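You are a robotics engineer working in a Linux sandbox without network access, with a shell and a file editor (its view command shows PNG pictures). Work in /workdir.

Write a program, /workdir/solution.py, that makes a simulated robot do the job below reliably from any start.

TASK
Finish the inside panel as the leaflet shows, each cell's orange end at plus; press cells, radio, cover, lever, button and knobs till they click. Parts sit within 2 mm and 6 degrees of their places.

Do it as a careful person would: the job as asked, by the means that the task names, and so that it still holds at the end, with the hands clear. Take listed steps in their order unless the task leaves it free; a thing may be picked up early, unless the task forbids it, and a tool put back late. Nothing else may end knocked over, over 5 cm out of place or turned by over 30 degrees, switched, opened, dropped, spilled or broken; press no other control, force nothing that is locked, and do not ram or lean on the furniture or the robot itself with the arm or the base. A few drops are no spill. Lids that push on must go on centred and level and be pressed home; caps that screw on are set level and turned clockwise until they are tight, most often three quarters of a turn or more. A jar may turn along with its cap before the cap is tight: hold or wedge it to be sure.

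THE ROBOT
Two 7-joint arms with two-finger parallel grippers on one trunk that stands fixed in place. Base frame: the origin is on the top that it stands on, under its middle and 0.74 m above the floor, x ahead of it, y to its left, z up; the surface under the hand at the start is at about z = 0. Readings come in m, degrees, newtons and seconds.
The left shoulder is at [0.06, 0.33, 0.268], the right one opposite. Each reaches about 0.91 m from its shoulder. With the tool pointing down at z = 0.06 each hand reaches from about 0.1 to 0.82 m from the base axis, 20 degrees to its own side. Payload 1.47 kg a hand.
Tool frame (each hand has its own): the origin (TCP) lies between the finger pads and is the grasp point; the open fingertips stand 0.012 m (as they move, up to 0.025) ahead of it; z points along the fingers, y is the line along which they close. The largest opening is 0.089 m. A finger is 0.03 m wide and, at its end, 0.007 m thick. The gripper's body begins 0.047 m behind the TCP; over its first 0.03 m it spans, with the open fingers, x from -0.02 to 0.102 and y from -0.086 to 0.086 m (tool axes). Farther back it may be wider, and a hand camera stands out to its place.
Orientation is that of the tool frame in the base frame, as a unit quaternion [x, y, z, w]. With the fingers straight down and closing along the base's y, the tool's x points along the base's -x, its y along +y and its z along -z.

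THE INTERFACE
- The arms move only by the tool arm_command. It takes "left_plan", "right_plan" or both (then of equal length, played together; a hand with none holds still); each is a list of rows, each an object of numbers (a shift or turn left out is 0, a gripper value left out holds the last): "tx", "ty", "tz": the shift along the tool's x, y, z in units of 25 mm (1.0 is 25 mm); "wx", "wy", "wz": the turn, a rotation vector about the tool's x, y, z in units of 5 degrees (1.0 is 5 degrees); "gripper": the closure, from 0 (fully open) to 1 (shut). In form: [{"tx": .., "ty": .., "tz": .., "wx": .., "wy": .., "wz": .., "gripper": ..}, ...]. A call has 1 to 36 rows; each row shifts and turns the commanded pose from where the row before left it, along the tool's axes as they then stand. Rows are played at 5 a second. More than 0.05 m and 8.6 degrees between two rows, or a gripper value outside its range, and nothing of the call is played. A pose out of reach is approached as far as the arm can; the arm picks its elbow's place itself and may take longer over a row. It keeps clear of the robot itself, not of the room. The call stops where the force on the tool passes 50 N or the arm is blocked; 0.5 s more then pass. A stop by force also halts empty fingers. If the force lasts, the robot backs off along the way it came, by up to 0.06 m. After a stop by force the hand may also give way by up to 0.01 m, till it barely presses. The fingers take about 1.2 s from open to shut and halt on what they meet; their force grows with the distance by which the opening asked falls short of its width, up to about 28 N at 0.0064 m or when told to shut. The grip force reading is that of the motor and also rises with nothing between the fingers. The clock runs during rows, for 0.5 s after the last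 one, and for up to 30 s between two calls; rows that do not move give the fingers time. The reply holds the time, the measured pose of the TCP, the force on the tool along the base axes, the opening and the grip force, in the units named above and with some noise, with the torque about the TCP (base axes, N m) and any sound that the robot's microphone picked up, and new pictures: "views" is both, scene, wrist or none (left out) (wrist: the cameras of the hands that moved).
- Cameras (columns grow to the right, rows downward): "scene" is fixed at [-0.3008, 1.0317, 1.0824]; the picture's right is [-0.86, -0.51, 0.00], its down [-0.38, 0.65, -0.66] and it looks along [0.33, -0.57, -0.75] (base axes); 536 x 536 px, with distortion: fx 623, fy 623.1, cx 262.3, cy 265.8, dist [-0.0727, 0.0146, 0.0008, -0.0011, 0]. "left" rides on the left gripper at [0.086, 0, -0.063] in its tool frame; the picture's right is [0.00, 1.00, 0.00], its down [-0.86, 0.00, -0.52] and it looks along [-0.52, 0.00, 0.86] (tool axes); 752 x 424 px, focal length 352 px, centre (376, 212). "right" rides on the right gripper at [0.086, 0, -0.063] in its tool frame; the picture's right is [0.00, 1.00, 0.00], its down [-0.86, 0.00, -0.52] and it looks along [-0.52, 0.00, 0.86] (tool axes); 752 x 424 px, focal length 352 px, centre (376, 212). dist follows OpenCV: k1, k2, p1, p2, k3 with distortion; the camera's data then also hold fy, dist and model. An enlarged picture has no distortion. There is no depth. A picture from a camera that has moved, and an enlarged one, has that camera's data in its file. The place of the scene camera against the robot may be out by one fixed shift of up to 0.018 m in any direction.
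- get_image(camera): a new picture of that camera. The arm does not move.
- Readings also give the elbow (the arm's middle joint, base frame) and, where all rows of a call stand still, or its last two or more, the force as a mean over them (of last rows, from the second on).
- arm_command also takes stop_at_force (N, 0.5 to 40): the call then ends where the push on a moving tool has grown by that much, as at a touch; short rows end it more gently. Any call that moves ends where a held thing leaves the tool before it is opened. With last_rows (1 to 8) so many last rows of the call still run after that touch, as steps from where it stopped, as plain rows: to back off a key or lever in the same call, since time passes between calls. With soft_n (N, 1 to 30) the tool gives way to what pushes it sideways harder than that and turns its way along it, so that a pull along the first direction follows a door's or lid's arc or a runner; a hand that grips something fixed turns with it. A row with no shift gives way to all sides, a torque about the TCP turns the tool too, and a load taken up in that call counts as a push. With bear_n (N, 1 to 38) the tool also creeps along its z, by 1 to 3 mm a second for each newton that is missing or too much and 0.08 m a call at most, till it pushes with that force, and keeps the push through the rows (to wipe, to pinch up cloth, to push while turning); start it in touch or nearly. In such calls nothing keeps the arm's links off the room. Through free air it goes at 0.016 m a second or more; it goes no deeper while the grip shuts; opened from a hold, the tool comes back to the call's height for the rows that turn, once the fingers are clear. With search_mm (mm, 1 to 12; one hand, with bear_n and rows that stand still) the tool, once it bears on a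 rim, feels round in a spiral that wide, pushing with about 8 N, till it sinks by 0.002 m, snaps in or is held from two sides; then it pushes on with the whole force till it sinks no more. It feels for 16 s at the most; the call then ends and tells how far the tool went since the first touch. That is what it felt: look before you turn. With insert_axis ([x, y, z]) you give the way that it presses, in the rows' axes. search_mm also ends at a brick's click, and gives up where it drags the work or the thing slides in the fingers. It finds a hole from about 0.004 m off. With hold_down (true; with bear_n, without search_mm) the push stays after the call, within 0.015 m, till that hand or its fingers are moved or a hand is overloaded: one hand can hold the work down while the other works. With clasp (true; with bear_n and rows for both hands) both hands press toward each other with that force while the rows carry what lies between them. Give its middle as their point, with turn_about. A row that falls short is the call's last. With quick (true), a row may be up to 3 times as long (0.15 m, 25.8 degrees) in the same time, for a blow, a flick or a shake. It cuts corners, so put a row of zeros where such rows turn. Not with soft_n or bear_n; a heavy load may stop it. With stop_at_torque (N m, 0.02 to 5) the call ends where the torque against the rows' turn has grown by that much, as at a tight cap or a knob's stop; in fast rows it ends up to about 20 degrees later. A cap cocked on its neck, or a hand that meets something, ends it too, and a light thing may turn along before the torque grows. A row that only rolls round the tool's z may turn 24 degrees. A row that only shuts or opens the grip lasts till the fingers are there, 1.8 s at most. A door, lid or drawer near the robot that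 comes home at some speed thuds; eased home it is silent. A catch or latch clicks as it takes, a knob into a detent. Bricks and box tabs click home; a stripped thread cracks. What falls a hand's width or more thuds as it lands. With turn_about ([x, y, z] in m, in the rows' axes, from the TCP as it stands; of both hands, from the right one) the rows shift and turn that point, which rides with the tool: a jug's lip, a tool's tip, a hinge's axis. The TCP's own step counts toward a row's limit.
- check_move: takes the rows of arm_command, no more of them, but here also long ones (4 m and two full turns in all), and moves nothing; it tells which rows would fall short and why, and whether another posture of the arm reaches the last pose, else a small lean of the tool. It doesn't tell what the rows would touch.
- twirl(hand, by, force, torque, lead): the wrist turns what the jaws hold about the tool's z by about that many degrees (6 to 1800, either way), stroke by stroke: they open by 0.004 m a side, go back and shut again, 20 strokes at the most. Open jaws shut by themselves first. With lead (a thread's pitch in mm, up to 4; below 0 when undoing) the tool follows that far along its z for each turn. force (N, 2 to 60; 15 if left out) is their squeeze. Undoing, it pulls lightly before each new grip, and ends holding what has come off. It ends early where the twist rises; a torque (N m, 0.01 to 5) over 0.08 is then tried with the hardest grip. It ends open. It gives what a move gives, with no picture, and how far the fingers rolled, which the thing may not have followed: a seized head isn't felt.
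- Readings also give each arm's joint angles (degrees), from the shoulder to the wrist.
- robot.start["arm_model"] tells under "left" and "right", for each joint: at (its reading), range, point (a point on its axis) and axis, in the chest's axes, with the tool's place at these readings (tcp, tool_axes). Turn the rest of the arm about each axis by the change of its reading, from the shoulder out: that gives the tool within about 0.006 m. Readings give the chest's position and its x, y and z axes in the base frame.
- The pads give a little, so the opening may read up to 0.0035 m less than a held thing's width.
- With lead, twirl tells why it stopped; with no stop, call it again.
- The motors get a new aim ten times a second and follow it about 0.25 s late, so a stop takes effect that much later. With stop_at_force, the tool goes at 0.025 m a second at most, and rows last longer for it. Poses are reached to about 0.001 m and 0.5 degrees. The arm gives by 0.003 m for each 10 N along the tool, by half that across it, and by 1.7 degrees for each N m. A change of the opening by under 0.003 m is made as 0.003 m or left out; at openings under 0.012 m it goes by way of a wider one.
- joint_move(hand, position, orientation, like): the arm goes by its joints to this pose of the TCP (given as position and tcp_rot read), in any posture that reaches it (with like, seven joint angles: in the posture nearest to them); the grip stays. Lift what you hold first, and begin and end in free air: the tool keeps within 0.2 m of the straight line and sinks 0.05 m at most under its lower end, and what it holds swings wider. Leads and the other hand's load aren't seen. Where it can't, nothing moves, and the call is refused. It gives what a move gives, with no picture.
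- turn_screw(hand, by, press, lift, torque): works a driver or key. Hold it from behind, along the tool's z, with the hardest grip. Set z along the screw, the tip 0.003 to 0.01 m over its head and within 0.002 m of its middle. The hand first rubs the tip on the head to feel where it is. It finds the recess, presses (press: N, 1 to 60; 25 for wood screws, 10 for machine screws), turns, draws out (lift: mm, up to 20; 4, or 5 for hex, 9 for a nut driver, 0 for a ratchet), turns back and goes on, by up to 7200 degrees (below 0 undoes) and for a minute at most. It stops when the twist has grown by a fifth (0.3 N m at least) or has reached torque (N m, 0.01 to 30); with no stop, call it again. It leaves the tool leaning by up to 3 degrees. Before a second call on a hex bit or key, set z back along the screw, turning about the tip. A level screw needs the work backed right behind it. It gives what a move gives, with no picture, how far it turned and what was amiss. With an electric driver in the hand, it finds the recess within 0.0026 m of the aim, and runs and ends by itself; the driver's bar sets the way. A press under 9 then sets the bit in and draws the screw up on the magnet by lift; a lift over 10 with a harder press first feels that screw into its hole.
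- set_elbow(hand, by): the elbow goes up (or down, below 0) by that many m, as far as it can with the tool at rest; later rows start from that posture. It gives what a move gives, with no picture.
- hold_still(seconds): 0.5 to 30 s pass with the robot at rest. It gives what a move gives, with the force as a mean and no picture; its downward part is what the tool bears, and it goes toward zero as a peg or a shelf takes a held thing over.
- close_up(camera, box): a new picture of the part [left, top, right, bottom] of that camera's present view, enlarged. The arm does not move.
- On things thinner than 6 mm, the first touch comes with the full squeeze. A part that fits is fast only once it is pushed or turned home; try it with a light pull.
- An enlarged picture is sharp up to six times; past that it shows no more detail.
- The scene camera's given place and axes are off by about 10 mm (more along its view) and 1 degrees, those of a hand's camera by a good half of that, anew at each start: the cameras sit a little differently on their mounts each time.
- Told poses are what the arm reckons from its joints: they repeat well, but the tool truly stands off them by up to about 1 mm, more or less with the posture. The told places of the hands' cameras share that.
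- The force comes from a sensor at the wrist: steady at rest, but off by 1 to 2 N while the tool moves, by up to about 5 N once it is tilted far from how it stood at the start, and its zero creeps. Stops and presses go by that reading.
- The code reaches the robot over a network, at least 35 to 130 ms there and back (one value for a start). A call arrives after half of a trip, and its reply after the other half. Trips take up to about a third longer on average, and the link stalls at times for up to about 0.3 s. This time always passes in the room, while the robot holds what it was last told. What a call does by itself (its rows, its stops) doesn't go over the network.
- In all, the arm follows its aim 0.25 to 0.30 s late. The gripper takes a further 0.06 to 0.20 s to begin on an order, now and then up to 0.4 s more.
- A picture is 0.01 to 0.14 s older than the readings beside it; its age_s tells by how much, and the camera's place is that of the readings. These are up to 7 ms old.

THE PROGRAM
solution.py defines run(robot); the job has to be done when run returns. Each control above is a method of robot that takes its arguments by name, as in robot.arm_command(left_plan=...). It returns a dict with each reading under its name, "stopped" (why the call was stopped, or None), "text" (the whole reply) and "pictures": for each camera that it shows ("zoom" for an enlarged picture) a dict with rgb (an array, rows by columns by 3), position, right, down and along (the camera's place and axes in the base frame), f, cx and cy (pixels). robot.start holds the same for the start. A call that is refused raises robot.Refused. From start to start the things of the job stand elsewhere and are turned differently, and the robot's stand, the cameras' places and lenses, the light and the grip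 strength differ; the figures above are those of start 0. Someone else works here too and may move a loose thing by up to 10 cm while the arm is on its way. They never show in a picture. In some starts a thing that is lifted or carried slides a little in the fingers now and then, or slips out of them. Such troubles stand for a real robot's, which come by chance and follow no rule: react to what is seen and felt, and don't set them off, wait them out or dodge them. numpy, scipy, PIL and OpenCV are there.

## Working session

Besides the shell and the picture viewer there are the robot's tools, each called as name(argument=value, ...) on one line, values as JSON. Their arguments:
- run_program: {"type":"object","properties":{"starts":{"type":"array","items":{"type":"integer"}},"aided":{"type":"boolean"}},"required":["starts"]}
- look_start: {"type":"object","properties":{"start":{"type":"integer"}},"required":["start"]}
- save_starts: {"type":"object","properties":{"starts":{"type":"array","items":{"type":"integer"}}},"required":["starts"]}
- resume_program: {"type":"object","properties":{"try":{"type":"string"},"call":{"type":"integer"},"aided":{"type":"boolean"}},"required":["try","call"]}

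Start 0 reads:
clock: 0.0
left_position: [0.3779, 0.5476, 0.3066]
left_tcp_rot: [0.0, 1.0, 0.0, 0.0]
left_contact_force: [0.0, 0.0, 0.0]
left_wrist_torque: [0.0, 0.0, 0.0]
left_finger_gap: 0.0888
left_grip_force: 0.1
left_joint angles: [-41.1, -18.3, 5.8, 122.5, 1.9, 75.8, 143.9]
left_elbow: [0.031, 0.2981, 0.5629]
right_position: [0.389, 0.0424, 0.3056]
right_tcp_rot: [-0.001, 1.0, -0.001, 0.0]
right_contact_force: [0.0, 0.0, 0.0]
right_wrist_torque: [0.0, 0.0, 0.0]
right_finger_gap: 0.0888
right_grip_force: 0.1
right_joint angles: [44.1, 3.5, 4.6, 100.1, -0.3, 76.5, -131.3]
right_elbow: [0.1071, -0.2781, 0.557]
chest position: [-0.0002, 0.0001, 0.268]
chest axes: [[1.0, 0.0, 0.0], [0.0, 1.0, 0.0], [0.0, 0.0, 1.0]]
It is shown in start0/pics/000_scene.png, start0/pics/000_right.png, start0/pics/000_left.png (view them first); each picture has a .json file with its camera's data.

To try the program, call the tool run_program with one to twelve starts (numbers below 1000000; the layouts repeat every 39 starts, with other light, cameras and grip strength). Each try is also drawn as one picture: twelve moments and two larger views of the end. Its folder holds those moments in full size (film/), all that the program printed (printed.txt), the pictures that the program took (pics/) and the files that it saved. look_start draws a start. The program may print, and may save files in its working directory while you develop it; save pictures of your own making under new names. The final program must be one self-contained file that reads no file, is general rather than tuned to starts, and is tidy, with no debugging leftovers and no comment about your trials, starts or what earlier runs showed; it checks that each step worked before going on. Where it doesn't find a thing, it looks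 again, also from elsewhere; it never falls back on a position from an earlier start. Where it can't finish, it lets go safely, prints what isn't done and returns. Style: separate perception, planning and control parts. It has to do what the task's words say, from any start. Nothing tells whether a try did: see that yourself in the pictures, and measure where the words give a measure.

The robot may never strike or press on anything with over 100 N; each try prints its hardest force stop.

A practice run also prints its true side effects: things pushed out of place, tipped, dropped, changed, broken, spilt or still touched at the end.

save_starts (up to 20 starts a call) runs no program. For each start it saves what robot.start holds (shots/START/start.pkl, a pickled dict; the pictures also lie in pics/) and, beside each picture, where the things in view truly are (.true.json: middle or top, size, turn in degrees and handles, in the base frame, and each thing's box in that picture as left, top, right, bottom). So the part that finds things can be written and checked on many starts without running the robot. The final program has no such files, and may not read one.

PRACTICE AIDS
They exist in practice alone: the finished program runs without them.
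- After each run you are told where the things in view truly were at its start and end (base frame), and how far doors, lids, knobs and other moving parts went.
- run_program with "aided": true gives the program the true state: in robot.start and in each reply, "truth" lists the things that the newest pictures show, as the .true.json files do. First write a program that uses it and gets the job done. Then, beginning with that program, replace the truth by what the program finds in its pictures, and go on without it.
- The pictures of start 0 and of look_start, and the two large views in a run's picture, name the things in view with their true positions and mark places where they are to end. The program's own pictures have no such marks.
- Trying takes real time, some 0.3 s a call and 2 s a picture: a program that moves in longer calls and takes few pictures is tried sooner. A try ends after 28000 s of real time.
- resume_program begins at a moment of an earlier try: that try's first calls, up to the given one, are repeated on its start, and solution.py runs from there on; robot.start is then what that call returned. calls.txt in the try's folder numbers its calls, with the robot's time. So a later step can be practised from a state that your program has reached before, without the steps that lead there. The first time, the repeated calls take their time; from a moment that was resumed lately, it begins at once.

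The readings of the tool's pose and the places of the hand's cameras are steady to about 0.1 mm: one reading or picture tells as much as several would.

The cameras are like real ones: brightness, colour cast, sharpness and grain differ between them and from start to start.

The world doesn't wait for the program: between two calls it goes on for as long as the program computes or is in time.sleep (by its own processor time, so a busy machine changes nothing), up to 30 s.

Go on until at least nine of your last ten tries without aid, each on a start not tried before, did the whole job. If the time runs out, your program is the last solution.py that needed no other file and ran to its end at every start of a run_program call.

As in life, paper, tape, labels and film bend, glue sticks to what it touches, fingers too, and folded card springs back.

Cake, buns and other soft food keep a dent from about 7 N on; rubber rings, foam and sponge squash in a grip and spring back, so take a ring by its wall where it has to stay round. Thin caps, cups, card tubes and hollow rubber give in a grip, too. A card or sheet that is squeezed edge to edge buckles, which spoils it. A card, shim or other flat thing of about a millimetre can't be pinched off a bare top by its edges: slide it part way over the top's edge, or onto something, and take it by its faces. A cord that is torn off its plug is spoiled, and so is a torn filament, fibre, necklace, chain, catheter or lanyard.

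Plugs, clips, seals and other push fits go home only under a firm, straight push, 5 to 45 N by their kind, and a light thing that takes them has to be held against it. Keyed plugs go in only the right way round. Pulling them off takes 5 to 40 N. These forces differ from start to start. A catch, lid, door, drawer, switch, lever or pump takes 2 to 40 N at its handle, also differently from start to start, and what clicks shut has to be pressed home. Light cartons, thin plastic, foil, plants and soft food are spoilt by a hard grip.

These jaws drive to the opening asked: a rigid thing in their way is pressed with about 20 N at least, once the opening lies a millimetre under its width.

```bash
cd /workdir; ls -laR . | head -60; for f in start0/pics/*.json; do echo $f; cat $f; echo; done; nproc; free -g; python3 -c "import sys, numpy, scipy, cv2, PIL; print(sys.version, numpy.__version__, scipy.__version__, cv2.__version__, PIL.__version__)"
```

```text
.:
total 16
drwxr-xr-x  4 agent agent 4096 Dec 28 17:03 .
drwxr-xr-x 22 root  root  4096 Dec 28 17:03 ..
drwxr-xr-x  2 agent agent 4096 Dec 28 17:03 pics
drwxr-xr-x  3 agent agent 4096 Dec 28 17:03 start0

./pics:
total 8
drwxr-xr-x 2 agent agent 4096 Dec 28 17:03 .
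drwxr-xr-x 4 agent agent 4096 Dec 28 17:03 ..

./start0:
total 12
drwxr-xr-x 3 agent agent 4096 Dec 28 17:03 .
drwxr-xr-x 4 agent agent 4096 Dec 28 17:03 ..
drwxr-xr-x 2 agent agent 4096 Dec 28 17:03 pics

./start0/pics:
total 1256
drwxr-xr-x 2 agent agent   4096 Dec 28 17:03 .
drwxr-xr-x 3 agent agent   4096 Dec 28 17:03 ..
-rw-r--r-- 1 agent agent    189 Jan  1  1970 000_left.json
-rw-r--r-- 1 agent agent 400698 Jan  1  1970 000_left.png
-rw-r--r-- 1 agent agent    196 Jan  1  1970 000_right.json
-rw-r--r-- 1 agent agent 385532 Jan  1  1970 000_right.png
-rw-r--r-- 1 agent agent    278 Jan  1  1970 000_scene.json
-rw-r--r-- 1 agent agent 472508 Jan  1  1970 000_scene.png
start0/pics/000_left.json
{"position": [0.292, 0.5471, 0.37], "right": [0.0, 1.0, -0.0012], "down": [0.8567, 0.0006, 0.5157], "along": [0.5157, -0.001, -0.8567], "f": 351.5, "cx": 376.0, "cy": 212.0, "age_s": 0.106}
start0/pics/000_right.json
{"position": [0.3023, 0.0424, 0.3676], "right": [-0.0016, 1.0, -0.0021], "down": [0.8564, 0.0025, 0.5164], "along": [0.5164, -0.001, -0.8564], "f": 351.5, "cx": 376.0, "cy": 212.0, "age_s": 0.107}
start0/pics/000_scene.json
{"position": [-0.3008, 1.0317, 1.0824], "right": [-0.8618, -0.5072, 0.0], "down": [-0.3813, 0.6478, -0.6595], "along": [0.3345, -0.5684, -0.7517], "f": 623.0, "cx": 262.3, "cy": 265.8, "fy": 623.1, "dist": [-0.0727, 0.0146, 0.0008, -0.0011, 0], "model": "radial", "age_s": 0.13}
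2
               total        used        free      shared  buff/cache   available
Mem:               3           0           3           0           0           3
Swap:              0           0           0
3.13.15 (main, Aug  5 2026, 12:25:43) [GCC 15.3.0] 2.3.5 1.16.1 4.12.0 12.3.0
```

View /workdir/start0/pics/000_scene.png

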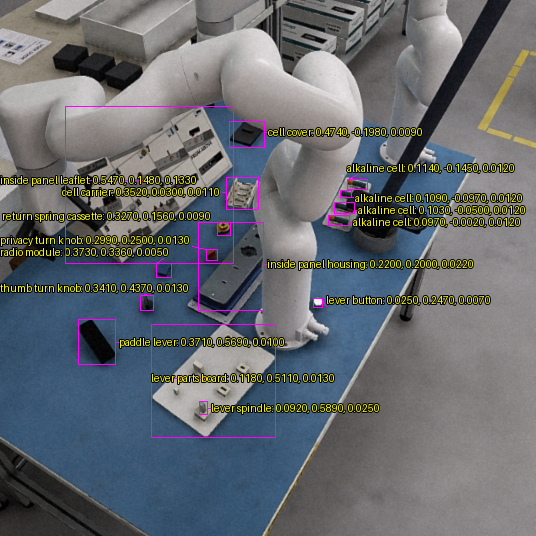

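View /workdir/start0/pics/000_right.png

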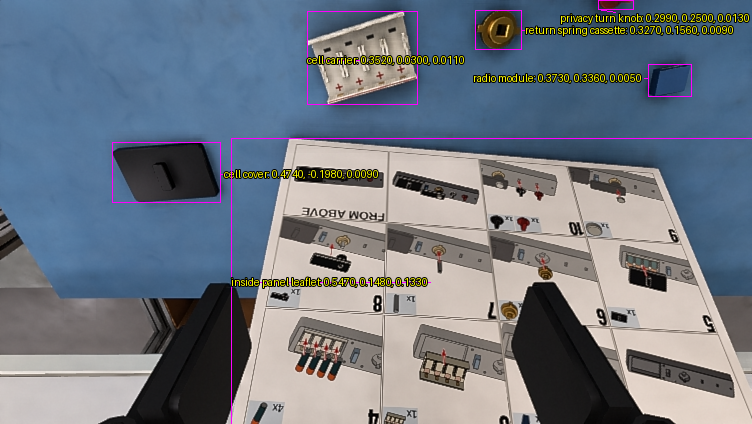

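View /workdir/start0/pics/000_left.png

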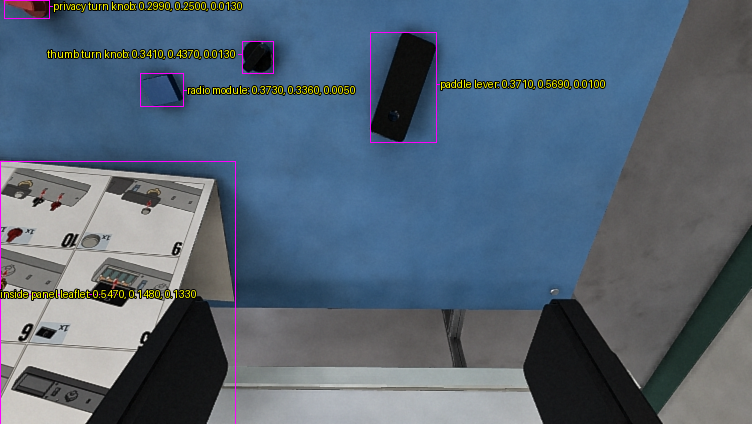

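save_starts(starts=[0,1,2,3,4,5,6,7,8,9,10,11,12,13,14,15,16,17,18,19])

```text
shots/0: start.pkl, pics/000_scene.true.json, pics/000_right.true.json, pics/000_left.true.json
shots/1: start.pkl, pics/000_scene.true.json, pics/000_right.true.json, pics/000_left.true.json
shots/2: start.pkl, pics/000_scene.true.json, pics/000_right.true.json, pics/000_left.true.json
shots/3: start.pkl, pics/000_scene.true.json, pics/000_right.true.json, pics/000_left.true.json
shots/4: start.pkl, pics/000_scene.true.json, pics/000_right.true.json, pics/000_left.true.json
shots/5: start.pkl, pics/000_scene.true.json, pics/000_right.true.json, pics/000_left.true.json
shots/6: start.pkl, pics/000_scene.true.json, pics/000_right.true.json, pics/000_left.true.json
shots/7: start.pkl, pics/000_scene.true.json, pics/000_right.true.json, pics/000_left.true.json
shots/8: start.pkl, pics/000_scene.true.json, pics/000_right.true.json, pics/000_left.true.json
shots/9: start.pkl, pics/000_scene.true.json, pics/000_right.true.json, pics/000_left.true.json
shots/10: start.pkl, pics/000_scene.true.json, pics/000_right.true.json, pics/000_left.true.json
shots/11: start.pkl, pics/000_scene.true.json, pics/000_right.true.json, pics/000_left.true.json
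shots/12: start.pkl, pics/000_scene.true.json, pics/000_right.true.json, pics/000_left.true.json
shots/13: start.pkl, pics/000_scene.true.json, pics/000_right.true.json, pics/000_left.true.json
shots/14: start.pkl, pics/000_scene.true.json, pics/000_right.true.json, pics/000_left.true.json
shots/15: start.pkl, pics/000_scene.true.json, pics/000_right.true.json, pics/000_left.true.json
shots/16: start.pkl, pics/000_scene.true.json, pics/000_right.true.json, pics/000_left.true.json
shots/17: start.pkl, pics/000_scene.true.json, pics/000_right.true.json, pics/000_left.true.json
shots/18: start.pkl, pics/000_scene.true.json, pics/000_right.true.json, pics/000_left.true.json
shots/19: start.pkl, pics/000_scene.true.json, pics/000_right.true.json, pics/000_left.true.json
```

look_start(start=1)

```text
clock: 0.0
left_position: [0.4399, 0.1434, 0.292]
left_tcp_rot: [0.0, 1.0, 0.0, 0.0]
left_contact_force: [0.0, 0.0, 0.0]
left_wrist_torque: [0.0, 0.0, 0.0]
left_finger_gap: 0.0888
left_grip_force: 0.1
left_joint angles: [71.6, -14.4, -40.7, 117.6, -9.8, 73.8, -145.5]
left_elbow: [0.081, 0.374, 0.562]
right_position: [0.4095, -0.2152, 0.3204]
right_tcp_rot: [0.0, 1.0, -0.001, 0.0]
right_contact_force: [0.0, 0.0, 0.0]
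right_wrist_torque: [0.0, 0.0, 0.0]
right_finger_gap: 0.0888
right_grip_force: 0.0
right_joint angles: [78.6, -34.6, -45.4, 121.9, -24.0, 84.4, -138.8]
right_elbow: [0.0699, -0.4708, 0.5299]
chest position: [-0.0001, 0.0002, 0.2681]
chest axes: [[1.0, 0.0004, 0.0], [-0.0004, 1.0, 0.0], [0.0, 0.0, 1.0]]
pictures: runs/002_start1/pics/000_scene.png, runs/002_start1/pics/000_right.png, runs/002_start1/pics/000_left.png
```

```bash
cd /workdir; ls shots/0 shots/0/pics; for c in scene right left; do python3 -c "
import json
d=json.load(open('shots/0/pics/000_$c.true.json'))
print(type(d))
if isinstance(d,dict):
  for k,v in d.items():
    if isinstance(v,list):
      print(k)
      for x in v: print('  ',x)
    else: print(k,v)
else:
  for x in d: print(x)
"; done; python3 -c "
import pickle
d=pickle.load(open('shots/0/start.pkl','rb'))
for k,v in d.items():
    if k=='pictures':
        for c,p in v.items(): print(c,{a:(b.shape if a=='rgb' else b) for a,b in p.items()})
    else: print(k,v)
"
```

```text
shots/0:
pics
start.pkl

shots/0/pics:
000_left.json
000_left.png
000_left.true.json
000_right.json
000_right.png
000_right.true.json
000_scene.json
000_scene.png
000_scene.true.json
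<class 'dict'>
time_s 0.0
things
   {'name': 'cell carrier', 'centre': [0.352, 0.03, 0.011], 'size': [0.09, 0.058, 0.021], 'yaw': -75.0, 'tilt': 0, 'foot_top_z': [0.0, 0.021], 'box': [226, 177, 258, 209]}
   {'name': 'return spring cassette', 'centre': [0.327, 0.156, 0.009], 'size': [0.032, 0.04, 0.018], 'yaw': 177.0, 'tilt': 0, 'foot_top_z': [0.0, 0.018], 'box': [217, 222, 230, 235]}
   {'name': 'lever spindle', 'centre': [0.092, 0.589, 0.025], 'size': [0.008, 0.008, 0.04], 'yaw': -96.0, 'tilt': 0, 'foot_top_z': [0.005, 0.045], 'box': [199, 401, 207, 414]}
   {'name': 'radio module', 'centre': [0.373, 0.336, 0.005], 'size': [0.01, 0.028, 0.025], 'yaw': 11.0, 'tilt': 90, 'foot_top_z': [0.0, 0.01], 'box': [156, 263, 171, 277]}
   {'name': 'alkaline cell', 'centre': [0.097, -0.002, 0.012], 'size': [0.014, 0.05, 0.014], 'yaw': -83.0, 'tilt': 8, 'foot_top_z': [0.004, 0.02], 'box': [328, 215, 349, 225]}
   {'name': 'alkaline cell', 'centre': [0.103, -0.05, 0.012], 'size': [0.014, 0.05, 0.014], 'yaw': 97.0, 'tilt': 8, 'foot_top_z': [0.004, 0.02], 'box': [334, 202, 354, 213]}
   {'name': 'alkaline cell', 'centre': [0.109, -0.097, 0.012], 'size': [0.014, 0.05, 0.014], 'yaw': 97.0, 'tilt': 8, 'foot_top_z': [0.004, 0.02], 'box': [340, 190, 351, 197]}
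   {'name': 'alkaline cell', 'centre': [0.114, -0.145, 0.012], 'size': [0.014, 0.05, 0.014], 'yaw': -83.0, 'tilt': 8, 'foot_top_z': [0.004, 0.02], 'box': [347, 179, 367, 189]}
   {'name': 'cell cover', 'centre': [0.474, -0.198, 0.009], 'size': [0.1, 0.066, 0.018], 'yaw': 94.0, 'tilt': 0, 'foot_top_z': [0.0, 0.018], 'box': [229, 121, 264, 147]}
   {'name': 'paddle lever', 'centre': [0.371, 0.569, 0.01], 'size': [0.094, 0.035, 0.031], 'yaw': 160.0, 'tilt': 20, 'foot_top_z': [-0.021, 0.04], 'box': [78, 319, 115, 364]}
   {'name': 'lever button', 'centre': [0.025, 0.247, 0.007], 'size': [0.02, 0.02, 0.014], 'yaw': 122.0, 'tilt': 0, 'foot_top_z': [0.0, 0.015], 'box': [313, 298, 322, 307]}
   {'name': 'thumb turn knob', 'centre': [0.341, 0.437, 0.013], 'size': [0.027, 0.027, 0.026], 'yaw': -135.0, 'tilt': 0, 'foot_top_z': [0.0, 0.026], 'box': [140, 295, 153, 310]}
   {'name': 'privacy turn knob', 'centre': [0.299, 0.25, 0.013], 'size': [0.023, 0.023, 0.026], 'yaw': 165.0, 'tilt': 0, 'foot_top_z': [0.0, 0.026], 'box': [206, 249, 217, 260]}
   {'name': 'inside panel leaflet', 'centre': [0.547, 0.148, 0.133], 'size': [0.42, 0.193, 0.265], 'yaw': -95.0, 'tilt': 0, 'foot_top_z': [0.0, 0.265], 'box': [65, 106, 233, 263]}
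   {'name': 'inside panel housing', 'centre': [0.22, 0.2, 0.022], 'size': [0.335, 0.07, 0.027], 'yaw': -90.0, 'tilt': 0, 'foot_top_z': [0.008, 0.035], 'box': [198, 222, 263, 310]}
   {'name': 'lever parts board', 'centre': [0.118, 0.511, 0.013], 'size': [0.22, 0.14, 0.027], 'yaw': -96.0, 'tilt': 0, 'foot_top_z': [0.0, 0.027], 'box': [151, 324, 275, 437]}
<class 'dict'>
time_s 0.0
things
   {'name': 'cell carrier', 'centre': [0.352, 0.03, 0.011], 'size': [0.09, 0.058, 0.021], 'yaw': -75.0, 'tilt': 0, 'foot_top_z': [0.0, 0.021], 'box': [307, 11, 417, 104]}
   {'name': 'return spring cassette', 'centre': [0.327, 0.156, 0.009], 'size': [0.032, 0.04, 0.018], 'yaw': 177.0, 'tilt': 0, 'foot_top_z': [0.0, 0.018], 'box': [475, 10, 521, 49]}
   {'name': 'lever spindle', 'centre': [0.092, 0.589, 0.025], 'size': [0.008, 0.008, 0.04], 'yaw': -96.0, 'tilt': 0, 'foot_top_z': [0.005, 0.045]}
   {'name': 'radio module', 'centre': [0.373, 0.336, 0.005], 'size': [0.01, 0.028, 0.025], 'yaw': 11.0, 'tilt': 90, 'foot_top_z': [0.0, 0.01], 'box': [648, 64, 691, 96]}
   {'name': 'alkaline cell', 'centre': [0.097, -0.002, 0.012], 'size': [0.014, 0.05, 0.014], 'yaw': -83.0, 'tilt': 8, 'foot_top_z': [0.004, 0.02]}
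   {'name': 'alkaline cell', 'centre': [0.103, -0.05, 0.012], 'size': [0.014, 0.05, 0.014], 'yaw': 97.0, 'tilt': 8, 'foot_top_z': [0.004, 0.02]}
   {'name': 'alkaline cell', 'centre': [0.109, -0.097, 0.012], 'size': [0.014, 0.05, 0.014], 'yaw': 97.0, 'tilt': 8, 'foot_top_z': [0.004, 0.02]}
   {'name': 'alkaline cell', 'centre': [0.114, -0.145, 0.012], 'size': [0.014, 0.05, 0.014], 'yaw': -83.0, 'tilt': 8, 'foot_top_z': [0.004, 0.02]}
   {'name': 'cell cover', 'centre': [0.474, -0.198, 0.009], 'size': [0.1, 0.066, 0.018], 'yaw': 94.0, 'tilt': 0, 'foot_top_z': [0.0, 0.018], 'box': [112, 142, 220, 202]}
   {'name': 'paddle lever', 'centre': [0.371, 0.569, 0.01], 'size': [0.094, 0.035, 0.031], 'yaw': 160.0, 'tilt': 20, 'foot_top_z': [-0.021, 0.04]}
   {'name': 'lever button', 'centre': [0.025, 0.247, 0.007], 'size': [0.02, 0.02, 0.014], 'yaw': 122.0, 'tilt': 0, 'foot_top_z': [0.0, 0.015]}
   {'name': 'thumb turn knob', 'centre': [0.341, 0.437, 0.013], 'size': [0.027, 0.027, 0.026], 'yaw': -135.0, 'tilt': 0, 'foot_top_z': [0.0, 0.026]}
   {'name': 'privacy turn knob', 'centre': [0.299, 0.25, 0.013], 'size': [0.023, 0.023, 0.026], 'yaw': 165.0, 'tilt': 0, 'foot_top_z': [0.0, 0.026], 'box': [598, 0, 633, 9]}
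   {'name': 'inside panel leaflet', 'centre': [0.547, 0.148, 0.133], 'size': [0.42, 0.193, 0.265], 'yaw': -95.0, 'tilt': 0, 'foot_top_z': [0.0, 0.265], 'box': [231, 138, 752, 424]}
   {'name': 'inside panel housing', 'centre': [0.22, 0.2, 0.022], 'size': [0.335, 0.07, 0.027], 'yaw': -90.0, 'tilt': 0, 'foot_top_z': [0.008, 0.035]}
   {'name': 'lever parts board', 'centre': [0.118, 0.511, 0.013], 'size': [0.22, 0.14, 0.027], 'yaw': -96.0, 'tilt': 0, 'foot_top_z': [0.0, 0.027]}
<class 'dict'>
time_s 0.0
things
   {'name': 'cell carrier', 'centre': [0.352, 0.03, 0.011], 'size': [0.09, 0.058, 0.021], 'yaw': -75.0, 'tilt': 0, 'foot_top_z': [0.0, 0.021]}
   {'name': 'return spring cassette', 'centre': [0.327, 0.156, 0.009], 'size': [0.032, 0.04, 0.018], 'yaw': 177.0, 'tilt': 0, 'foot_top_z': [0.0, 0.018]}
   {'name': 'lever spindle', 'centre': [0.092, 0.589, 0.025], 'size': [0.008, 0.008, 0.04], 'yaw': -96.0, 'tilt': 0, 'foot_top_z': [0.005, 0.045]}
   {'name': 'radio module', 'centre': [0.373, 0.336, 0.005], 'size': [0.01, 0.028, 0.025], 'yaw': 11.0, 'tilt': 90, 'foot_top_z': [0.0, 0.01], 'box': [140, 73, 183, 106]}
   {'name': 'alkaline cell', 'centre': [0.097, -0.002, 0.012], 'size': [0.014, 0.05, 0.014], 'yaw': -83.0, 'tilt': 8, 'foot_top_z': [0.004, 0.02]}
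   {'name': 'alkaline cell', 'centre': [0.103, -0.05, 0.012], 'size': [0.014, 0.05, 0.014], 'yaw': 97.0, 'tilt': 8, 'foot_top_z': [0.004, 0.02]}
   {'name': 'alkaline cell', 'centre': [0.109, -0.097, 0.012], 'size': [0.014, 0.05, 0.014], 'yaw': 97.0, 'tilt': 8, 'foot_top_z': [0.004, 0.02]}
   {'name': 'alkaline cell', 'centre': [0.114, -0.145, 0.012], 'size': [0.014, 0.05, 0.014], 'yaw': -83.0, 'tilt': 8, 'foot_top_z': [0.004, 0.02]}
   {'name': 'cell cover', 'centre': [0.474, -0.198, 0.009], 'size': [0.1, 0.066, 0.018], 'yaw': 94.0, 'tilt': 0, 'foot_top_z': [0.0, 0.018]}
   {'name': 'paddle lever', 'centre': [0.371, 0.569, 0.01], 'size': [0.094, 0.035, 0.031], 'yaw': 160.0, 'tilt': 20, 'foot_top_z': [-0.021, 0.04], 'box': [370, 32, 436, 142]}
   {'name': 'lever button', 'centre': [0.025, 0.247, 0.007], 'size': [0.02, 0.02, 0.014], 'yaw': 122.0, 'tilt': 0, 'foot_top_z': [0.0, 0.015]}
   {'name': 'thumb turn knob', 'centre': [0.341, 0.437, 0.013], 'size': [0.027, 0.027, 0.026], 'yaw': -135.0, 'tilt': 0, 'foot_top_z': [0.0, 0.026], 'box': [242, 41, 273, 73]}
   {'name': 'privacy turn knob', 'centre': [0.299, 0.25, 0.013], 'size': [0.023, 0.023, 0.026], 'yaw': 165.0, 'tilt': 0, 'foot_top_z': [0.0, 0.026], 'box': [4, 0, 49, 18]}
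   {'name': 'inside panel leaflet', 'centre': [0.547, 0.148, 0.133], 'size': [0.42, 0.193, 0.265], 'yaw': -95.0, 'tilt': 0, 'foot_top_z': [0.0, 0.265], 'box': [0, 161, 235, 424]}
   {'name': 'inside panel housing', 'centre': [0.22, 0.2, 0.022], 'size': [0.335, 0.07, 0.027], 'yaw': -90.0, 'tilt': 0, 'foot_top_z': [0.008, 0.035]}
   {'name': 'lever parts board', 'centre': [0.118, 0.511, 0.013], 'size': [0.22, 0.14, 0.027], 'yaw': -96.0, 'tilt': 0, 'foot_top_z': [0.0, 0.027]}
stopped None
text clock: 0.0
left_position: [0.3779, 0.5476, 0.3066]
left_tcp_rot: [0.0, 1.0, 0.0, 0.0]
left_contact_force: [0.0, 0.0, 0.0]
left_wrist_torque: [0.0, 0.0, 0.0]
left_finger_gap: 0.0888
left_grip_force: 0.1
left_joint angles: [-41.1, -18.3, 5.8, 122.5, 1.9, 75.8, 143.9]
left_elbow: [0.031, 0.2981, 0.5629]
right_position: [0.389, 0.0424, 0.3056]
right_tcp_rot: [-0.001, 1.0, -0.001, 0.0]
right_contact_force: [0.0, 0.0, 0.0]
right_wrist_torque: [0.0, 0.0, 0.0]
right_finger_gap: 0.0888
right_grip_force: 0.1
right_joint angles: [44.1, 3.5, 4.6, 100.1, -0.3, 76.5, -131.3]
right_elbow: [0.1071, -0.2781, 0.557]
chest position: [-0.0002, 0.0001, 0.268]
chest axes: [[1.0, 0.0, 0.0], [0.0, 1.0, 0.0], [0.0, 0.0, 1.0]]
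clock 0.0
left_position [0.3779, 0.5476, 0.3066]
left_tcp_rot [0.0, 1.0, 0.0, 0.0]
left_contact_force [0.0, 0.0, 0.0]
left_wrist_torque [0.0, 0.0, 0.0]
left_finger_gap 0.0888
left_grip_force 0.1
left_joint angles [-41.1, -18.3, 5.8, 122.5, 1.9, 75.8, 143.9]
left_elbow [0.031, 0.2981, 0.5629]
right_position [0.389, 0.0424, 0.3056]
right_tcp_rot [-0.001, 1.0, -0.001, 0.0]
right_contact_force [0.0, 0.0, 0.0]
right_wrist_torque [0.0, 0.0, 0.0]
right_finger_gap 0.0888
right_grip_force 0.1
right_joint angles [44.1, 3.5, 4.6, 100.1, -0.3, 76.5, -131.3]
right_elbow [0.1071, -0.2781, 0.557]
chest position [-0.0002, 0.0001, 0.268]
chest axes [[1.0, 0.0, 0.0], [0.0, 1.0, 0.0], [0.0, 0.0, 1.0]]
scene {'position': array([-0.3008,  1.0317,  1.0824]), 'right': array([-0.8618, -0.5072,  0.    ]), 'down': array([-0.3813,  0.6478, -0.6595]), 'along': array([ 0.3345, -0.5684, -0.7517]), 'f': 623.0, 'cx': 262.3, 'cy': 265.8, 'fy': 623.1, 'dist': array([-0.0727,  0.0146,  0.0008, -0.0011,  0.    ]), 'model': 'radial', 'age_s': 0.13, 'rgb': (536, 536, 3)}
right {'position': array([0.3023, 0.0424, 0.3676]), 'right': array([-0.0016,  1.    , -0.0021]), 'down': array([0.8564, 0.0025, 0.5164]), 'along': array([ 0.5164, -0.001 , -0.8564]), 'f': 351.5, 'cx': 376.0, 'cy': 212.0, 'age_s': 0.107, 'rgb': (424, 752, 3)}
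left {'position': array([0.292 , 0.5471, 0.37  ]), 'right': array([ 0.    ,  1.    , -0.0012]), 'down': array([8.567e-01, 6.000e-04, 5.157e-01]), 'along': array([ 0.5157, -0.001 , -0.8567]), 'f': 351.5, 'cx': 376.0, 'cy': 212.0, 'age_s': 0.106, 'rgb': (424, 752, 3)}
arm_model {'left': {'at': [-41.13, -18.35, 5.79, 122.52, 1.87, 75.76, 143.88], 'range': [[-175.0, 175.0], [-116.0, 118.0], [-175.0, 175.0], [-3.0, 181.0], [-175.0, 175.0], [-95.0, 178.0], [-175.0, 175.0]], 'point': [[0.06, 0.33, 0.0], [0.06, 0.33, 0.0], [-0.0095, 0.2693, 0.2781], [0.0314, 0.298, 0.2946], [0.3165, 0.5027, 0.2854], [0.3165, 0.5027, 0.2854], [0.3779, 0.5475, 0.1883]], 'axis': [[0.0, 0.0, -1.0], [-0.6578, 0.7532, 0.0], [0.2371, 0.2071, -0.9492], [-0.5823, 0.8124, 0.0318], [-0.7832, -0.571, 0.2462], [-0.5891, 0.8081, 0.0002], [0.0002, 0.0, 1.0]], 'slides': [False, False, False, False, False, False, False], 'tcp': [0.3779, 0.5475, 0.0385], 'tool_axes': [[-1.0, 0.0005, 0.0002], [0.0005, 1.0, 0.0], [-0.0002, 0.0, -1.0]]}, 'right': {'at': [44.07, 3.45, 4.64, 100.1, -0.34, 76.49, -131.28], 'range': [[-175.0, 175.0], [-116.0, 118.0], [-175.0, 175.0], [-3.0, 181.0], [-175.0, 175.0], [-95.0, 178.0], [-175.0, 175.0]], 'point': [[0.06, -0.33, 0.0], [0.06, -0.33, 0.0], [0.0727, -0.3177, 0.2925], [0.1072, -0.2783, 0.2894], [0.339, -0.0145, 0.2845], [0.339, -0.0145, 0.2845], [0.3891, 0.0425, 0.1874]], 'axis': [[0.0, 0.0, 1.0], [-0.6956, 0.7185, 0.0], [0.0433, 0.0419, 0.9982], [-0.7513, 0.6599, 0.0049], [0.6407, 0.7312, -0.2342], [-0.7522, 0.6589, -0.0009], [0.0003, -0.0011, -1.0]], 'slides': [False, False, False, False, False, False, False], 'tcp': [0.3891, 0.0424, 0.0376], 'tool_axes': [[-1.0, -0.0012, -0.0003], [-0.0012, 1.0, -0.0011], [0.0003, -0.0011, -1.0]]}}
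```

View /workdir/runs/002_start1/pics/000_scene.png

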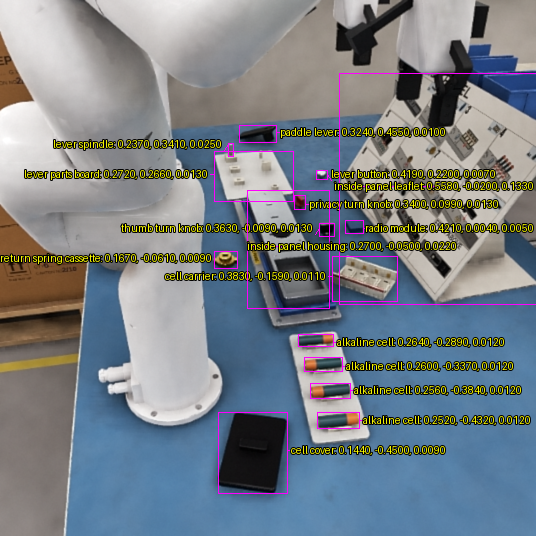

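save_starts(starts=[20,21,22,23,24,25,26,27,28,29,30,31,32,33,34,35,36,37,38])

```text
shots/20: start.pkl, pics/000_scene.true.json, pics/000_right.true.json, pics/000_left.true.json
shots/21: start.pkl, pics/000_scene.true.json, pics/000_right.true.json, pics/000_left.true.json
shots/22: start.pkl, pics/000_scene.true.json, pics/000_right.true.json, pics/000_left.true.json
shots/23: start.pkl, pics/000_scene.true.json, pics/000_right.true.json, pics/000_left.true.json
shots/24: start.pkl, pics/000_scene.true.json, pics/000_right.true.json, pics/000_left.true.json
shots/25: start.pkl, pics/000_scene.true.json, pics/000_right.true.json, pics/000_left.true.json
shots/26: start.pkl, pics/000_scene.true.json, pics/000_right.true.json, pics/000_left.true.json
shots/27: start.pkl, pics/000_scene.true.json, pics/000_right.true.json, pics/000_left.true.json
shots/28: start.pkl, pics/000_scene.true.json, pics/000_right.true.json, pics/000_left.true.json
shots/29: start.pkl, pics/000_scene.true.json, pics/000_right.true.json, pics/000_left.true.json
shots/30: start.pkl, pics/000_scene.true.json, pics/000_right.true.json, pics/000_left.true.json
shots/31: start.pkl, pics/000_scene.true.json, pics/000_right.true.json, pics/000_left.true.json
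shots/32: start.pkl, pics/000_scene.true.json, pics/000_right.true.json, pics/000_left.true.json
shots/33: start.pkl, pics/000_scene.true.json, pics/000_right.true.json, pics/000_left.true.json
shots/34: start.pkl, pics/000_scene.true.json, pics/000_right.true.json, pics/000_left.true.json
shots/35: start.pkl, pics/000_scene.true.json, pics/000_right.true.json, pics/000_left.true.json
shots/36: start.pkl, pics/000_scene.true.json, pics/000_right.true.json, pics/000_left.true.json
shots/37: start.pkl, pics/000_scene.true.json, pics/000_right.true.json, pics/000_left.true.json
shots/38: start.pkl, pics/000_scene.true.json, pics/000_right.true.json, pics/000_left.true.json
```

```bash
cd /workdir; mkdir -p dev; cat > dev/layouts.py <<'E'
import json,pickle,numpy as np,cv2
from PIL import Image, ImageDraw
W=420
sheet=Image.new('RGB',(W*5,300*4),'white')
import sys
a=int(sys.argv[1])
for i,s in enumerate(range(a,min(a+20,39))):
    d=json.load(open(f'shots/{s}/pics/000_scene.true.json'))
    st=pickle.load(open(f'shots/{s}/start.pkl','rb'))
    im=Image.new('RGB',(W,300),'white');dr=ImageDraw.Draw(im)
    P=lambda x,y:(W/2-y*280,270-x*280)
    for y in (.33,-.33):
        c=P(.06,y);dr.ellipse([c[0]-18,c[1]-18,c[0]+18,c[1]+18],outline='gray')
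    for t in d['things']:
        c=np.array(t['centre'][:2]);a_=np.radians(t['yaw']);sx,sy=t['size'][:2]
        R=np.array([[np.cos(a_),-np.sin(a_)],[np.sin(a_),np.cos(a_)]])
        pts=[P(*(c+R@np.array([u*sx/2,v*sy/2]))) for u,v in((1,1),(1,-1),(-1,-1),(-1,1))]
        col={'cell carrier':'orange','return spring cassette':'gold','radio module':'blue','alkaline cell':'teal','cell cover':'black','paddle lever':'purple','lever button':'magenta','thumb turn knob':'black','privacy turn knob':'red','inside panel housing':'green'}.get(t['name'],'gray')
        dr.polygon(pts,outline=col)
        dr.line([P(*c),P(*(c+R@np.array([sx/2,0])))],fill=col)
    for h in('left','right'):
        c=P(*st[h+'_position'][:2]);dr.text(c,h[0].upper(),fill='red')
    dr.text((2,2),str(s),fill='black');dr.rectangle([0,0,W-1,299],outline='black')
    sheet.paste(im,((i%5)*W,(i//5)*300))
sheet.save(f'dev/lay{a}.png')
E
python3 dev/layouts.py 0
```

```text
Traceback (most recent call last):
  File "/workdir/dev/layouts.py", line 15, in <module>
    c=np.array(t['centre'][:2]);a_=np.radians(t['yaw']);sx,sy=t['size'][:2]
                                              ~^^^^^^^
KeyError: 'yaw'
```

```bash
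cd /workdir; sed -i "s/t\['yaw'\]/t.get('yaw',0)/" dev/layouts.py; python3 dev/layouts.py 0; python3 dev/layouts.py 20; python3 - <<'E'
import json,collections
names=collections.defaultdict(list)
for s in range(39):
    d=json.load(open(f'/workdir/shots/{s}/pics/000_scene.true.json'))
    for t in d['things']:
        names[t['name']].append((s,t))
for n,l in names.items():
    print(n,len(l))
    c=collections.Counter((tuple(t['size']),t.get('tilt'),tuple(t.get('foot_top_z',())),tuple(sorted(set(t)-{'box'}))) for s,t in l)
    for k,v in c.items(): print('    ',v,k)
E
```

```text
cell carrier 39
     39 ((0.09, 0.058, 0.021), 0, (0.0, 0.021), ('centre', 'foot_top_z', 'name', 'size', 'tilt', 'yaw'))
return spring cassette 36
     36 ((0.032, 0.04, 0.018), 0, (0.0, 0.018), ('centre', 'foot_top_z', 'name', 'size', 'tilt', 'yaw'))
lever spindle 33
     33 ((0.008, 0.008, 0.04), 0, (0.005, 0.045), ('centre', 'foot_top_z', 'name', 'size', 'tilt', 'yaw'))
radio module 38
     38 ((0.01, 0.028, 0.025), 90, (0.0, 0.01), ('centre', 'foot_top_z', 'name', 'size', 'tilt', 'yaw'))
alkaline cell 155
     152 ((0.014, 0.05, 0.014), 8, (0.004, 0.02), ('centre', 'foot_top_z', 'name', 'size', 'tilt', 'yaw'))
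     3 ((0.014, 0.05, 0.014), 7, (0.004, 0.02), ('centre', 'foot_top_z', 'name', 'size', 'tilt', 'yaw'))
cell cover 39
     39 ((0.1, 0.066, 0.018), 0, (0.0, 0.018), ('centre', 'foot_top_z', 'name', 'size', 'tilt', 'yaw'))
paddle lever 36
     26 ((0.094, 0.035, 0.031), 20, (-0.021, 0.04), ('centre', 'foot_top_z', 'name', 'size', 'tilt', 'yaw'))
     1 ((0.094, 0.035, 0.031), 25, (-0.021, 0.044), ('centre', 'foot_top_z', 'name', 'size', 'tilt', 'yaw'))
     1 ((0.094, 0.035, 0.031), 22, (-0.016, 0.049), ('centre', 'foot_top_z', 'name', 'size', 'tilt', 'yaw'))
     3 ((0.094, 0.035, 0.031), 20, (-0.016, 0.045), ('centre', 'foot_top_z', 'name', 'size', 'tilt', 'yaw'))
     1 ((0.094, 0.035, 0.031), 22, (-0.016, 0.048), ('centre', 'foot_top_z', 'name', 'size', 'tilt', 'yaw'))
     1 ((0.094, 0.035, 0.031), 24, (-0.02, 0.047), ('centre', 'foot_top_z', 'name', 'size', 'tilt', 'yaw'))
     1 ((0.094, 0.035, 0.031), 23, (-0.021, 0.044), ('centre', 'foot_top_z', 'name', 'size', 'tilt', 'yaw'))
     1 ((0.094, 0.035, 0.031), 0, (0.005, 0.036), ('centre', 'foot_top_z', 'name', 'size', 'tilt', 'yaw'))
     1 ((0.094, 0.035, 0.031), 14, (-0.01, 0.043), ('centre', 'foot_top_z', 'name', 'size', 'tilt', 'yaw'))
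lever button 36
     33 ((0.02, 0.02, 0.014), 0, (0.0, 0.015), ('centre', 'foot_top_z', 'name', 'size', 'tilt', 'yaw'))
     2 ((0.02, 0.02, 0.014), 0, (0.005, 0.02), ('centre', 'foot_top_z', 'name', 'size', 'tilt', 'yaw'))
     1 ((0.02, 0.02, 0.014), 180, (0.0, 0.015), ('centre', 'foot_top_z', 'name', 'size', 'tilt', 'yaw'))
thumb turn knob 38
     29 ((0.027, 0.027, 0.026), 0, (0.0, 0.026), ('centre', 'foot_top_z', 'name', 'size', 'tilt', 'yaw'))
     8 ((0.027, 0.027, 0.026), 0, (0.005, 0.031), ('centre', 'foot_top_z', 'name', 'size', 'tilt', 'yaw'))
     1 ((0.027, 0.027, 0.026), 36, (-0.002, 0.035), ('centre', 'foot_top_z', 'name', 'size', 'tilt', 'yaw'))
privacy turn knob 38
     30 ((0.023, 0.023, 0.026), 0, (0.0, 0.026), ('centre', 'foot_top_z', 'name', 'size', 'tilt', 'yaw'))
     6 ((0.023, 0.023, 0.026), 0, (0.005, 0.031), ('centre', 'foot_top_z', 'name', 'size', 'tilt', 'yaw'))
     1 ((0.023, 0.023, 0.026), 90, (0.0, 0.023), ('centre', 'foot_top_z', 'name', 'size', 'tilt', 'yaw'))
     1 ((0.023, 0.023, 0.026), 120, (-0.002, 0.031), ('centre', 'foot_top_z', 'name', 'size', 'tilt', 'yaw'))
inside panel leaflet 39
     39 ((0.42, 0.193, 0.265), 0, (0.0, 0.265), ('centre', 'foot_top_z', 'name', 'size', 'tilt', 'yaw'))
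inside panel housing 39
     39 ((0.335, 0.07, 0.027), 0, (0.008, 0.035), ('centre', 'foot_top_z', 'name', 'size', 'tilt', 'yaw'))
lever parts board 32
     32 ((0.22, 0.14, 0.027), 0, (0.0, 0.027), ('centre', 'foot_top_z', 'name', 'size', 'tilt', 'yaw'))
cell board 18
     18 ((0.19, 0.07, 0.01), 0, (0.0, 0.01), ('centre', 'foot_top_z', 'name', 'size', 'tilt', 'yaw'))
foam block 2Traceback (most recent call last):
  File "/workdir/dev/layouts.py", line 15, in <module>
    c=np.array(t['centre'][:2]);a_=np.radians(t.get('yaw',0));sx,sy=t['size'][:2]
                                                                    ~^^^^^^^^
KeyError: 'size'
Traceback (most recent call last):
  File "/workdir/dev/layouts.py", line 15, in <module>
    c=np.array(t['centre'][:2]);a_=np.radians(t.get('yaw',0));sx,sy=t['size'][:2]
                                                                    ~^^^^^^^^
KeyError: 'size'
Traceback (most recent call last):
  File "<stdin>", line 9, in <module>
  File "<stdin>", line 9, in <genexpr>
KeyError: 'size'
```

View /workdir/dev/lay0.png

```text
The path /workdir/dev/lay0.png does not exist. Please provide a valid path.
```

View /workdir/dev/lay20.png

```text
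The path /workdir/dev/lay20.png does not exist. Please provide a valid path.
```

```bash
cd /workdir; python3 - <<'E'
import json,collections
names=collections.defaultdict(list)
for s in range(39):
    d=json.load(open(f'/workdir/shots/{s}/pics/000_scene.true.json'))
    for t in d['things']:
        names[t['name']].append((s,t))
for n,l in list(names.items())[13:]:
    print(n,len(l))
    for s,t in l[:4]: print('   ',s,t)
E
sed -i "s/sx,sy=t\['size'\]\[:2\]/sx,sy=t.get('size',[.03,.03])[:2]/; s/np.array(t\['centre'\]\[:2\])/np.array(t.get('centre',t.get('top',[0,0]))[:2])/" dev/layouts.py; python3 dev/layouts.py 0; python3 dev/layouts.py 20
```

```text
cell board 18
    2 {'name': 'cell board', 'centre': [0.274, -0.091, 0.005], 'size': [0.19, 0.07, 0.01], 'yaw': -103.0, 'tilt': 0, 'foot_top_z': [0.0, 0.01], 'box': [336, 350, 424, 445]}
    4 {'name': 'cell board', 'centre': [0.096, -0.533, 0.005], 'size': [0.19, 0.07, 0.01], 'yaw': -108.0, 'tilt': 0, 'foot_top_z': [0.0, 0.01], 'box': [219, 329, 282, 383]}
    6 {'name': 'cell board', 'centre': [0.193, -0.399, 0.005], 'size': [0.19, 0.07, 0.01], 'yaw': -97.0, 'tilt': 0, 'foot_top_z': [0.0, 0.01], 'box': [296, 335, 370, 383]}
    9 {'name': 'cell board', 'centre': [0.217, -0.33, 0.005], 'size': [0.19, 0.07, 0.01], 'yaw': -103.0, 'tilt': 0, 'foot_top_z': [0.0, 0.01], 'box': [243, 371, 315, 427]}
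foam block 2
    17 {'name': 'foam block', 'centre': [0.87, -0.16, 0.13], 'corners': [[0.836, -0.121, 0.131], [0.836, -0.199, 0.13], [0.904, -0.199, 0.131], [0.904, -0.121, 0.131]], 'top_z': 0.15}
    32 {'name': 'foam block', 'centre': [0.82, -0.11, 0.13], 'corners': [[0.786, -0.071, 0.131], [0.786, -0.149, 0.13], [0.854, -0.149, 0.131], [0.854, -0.071, 0.131]], 'top_z': 0.15}
parts bin 1
    22 {'name': 'parts bin', 'centre': [0.85, 0.09, 0.148], 'size': [0.11, 0.17, 0.075], 'yaw': 90.0, 'tilt': 0, 'foot_top_z': [0.11, 0.185], 'box': [102, 120, 144, 149]}
```

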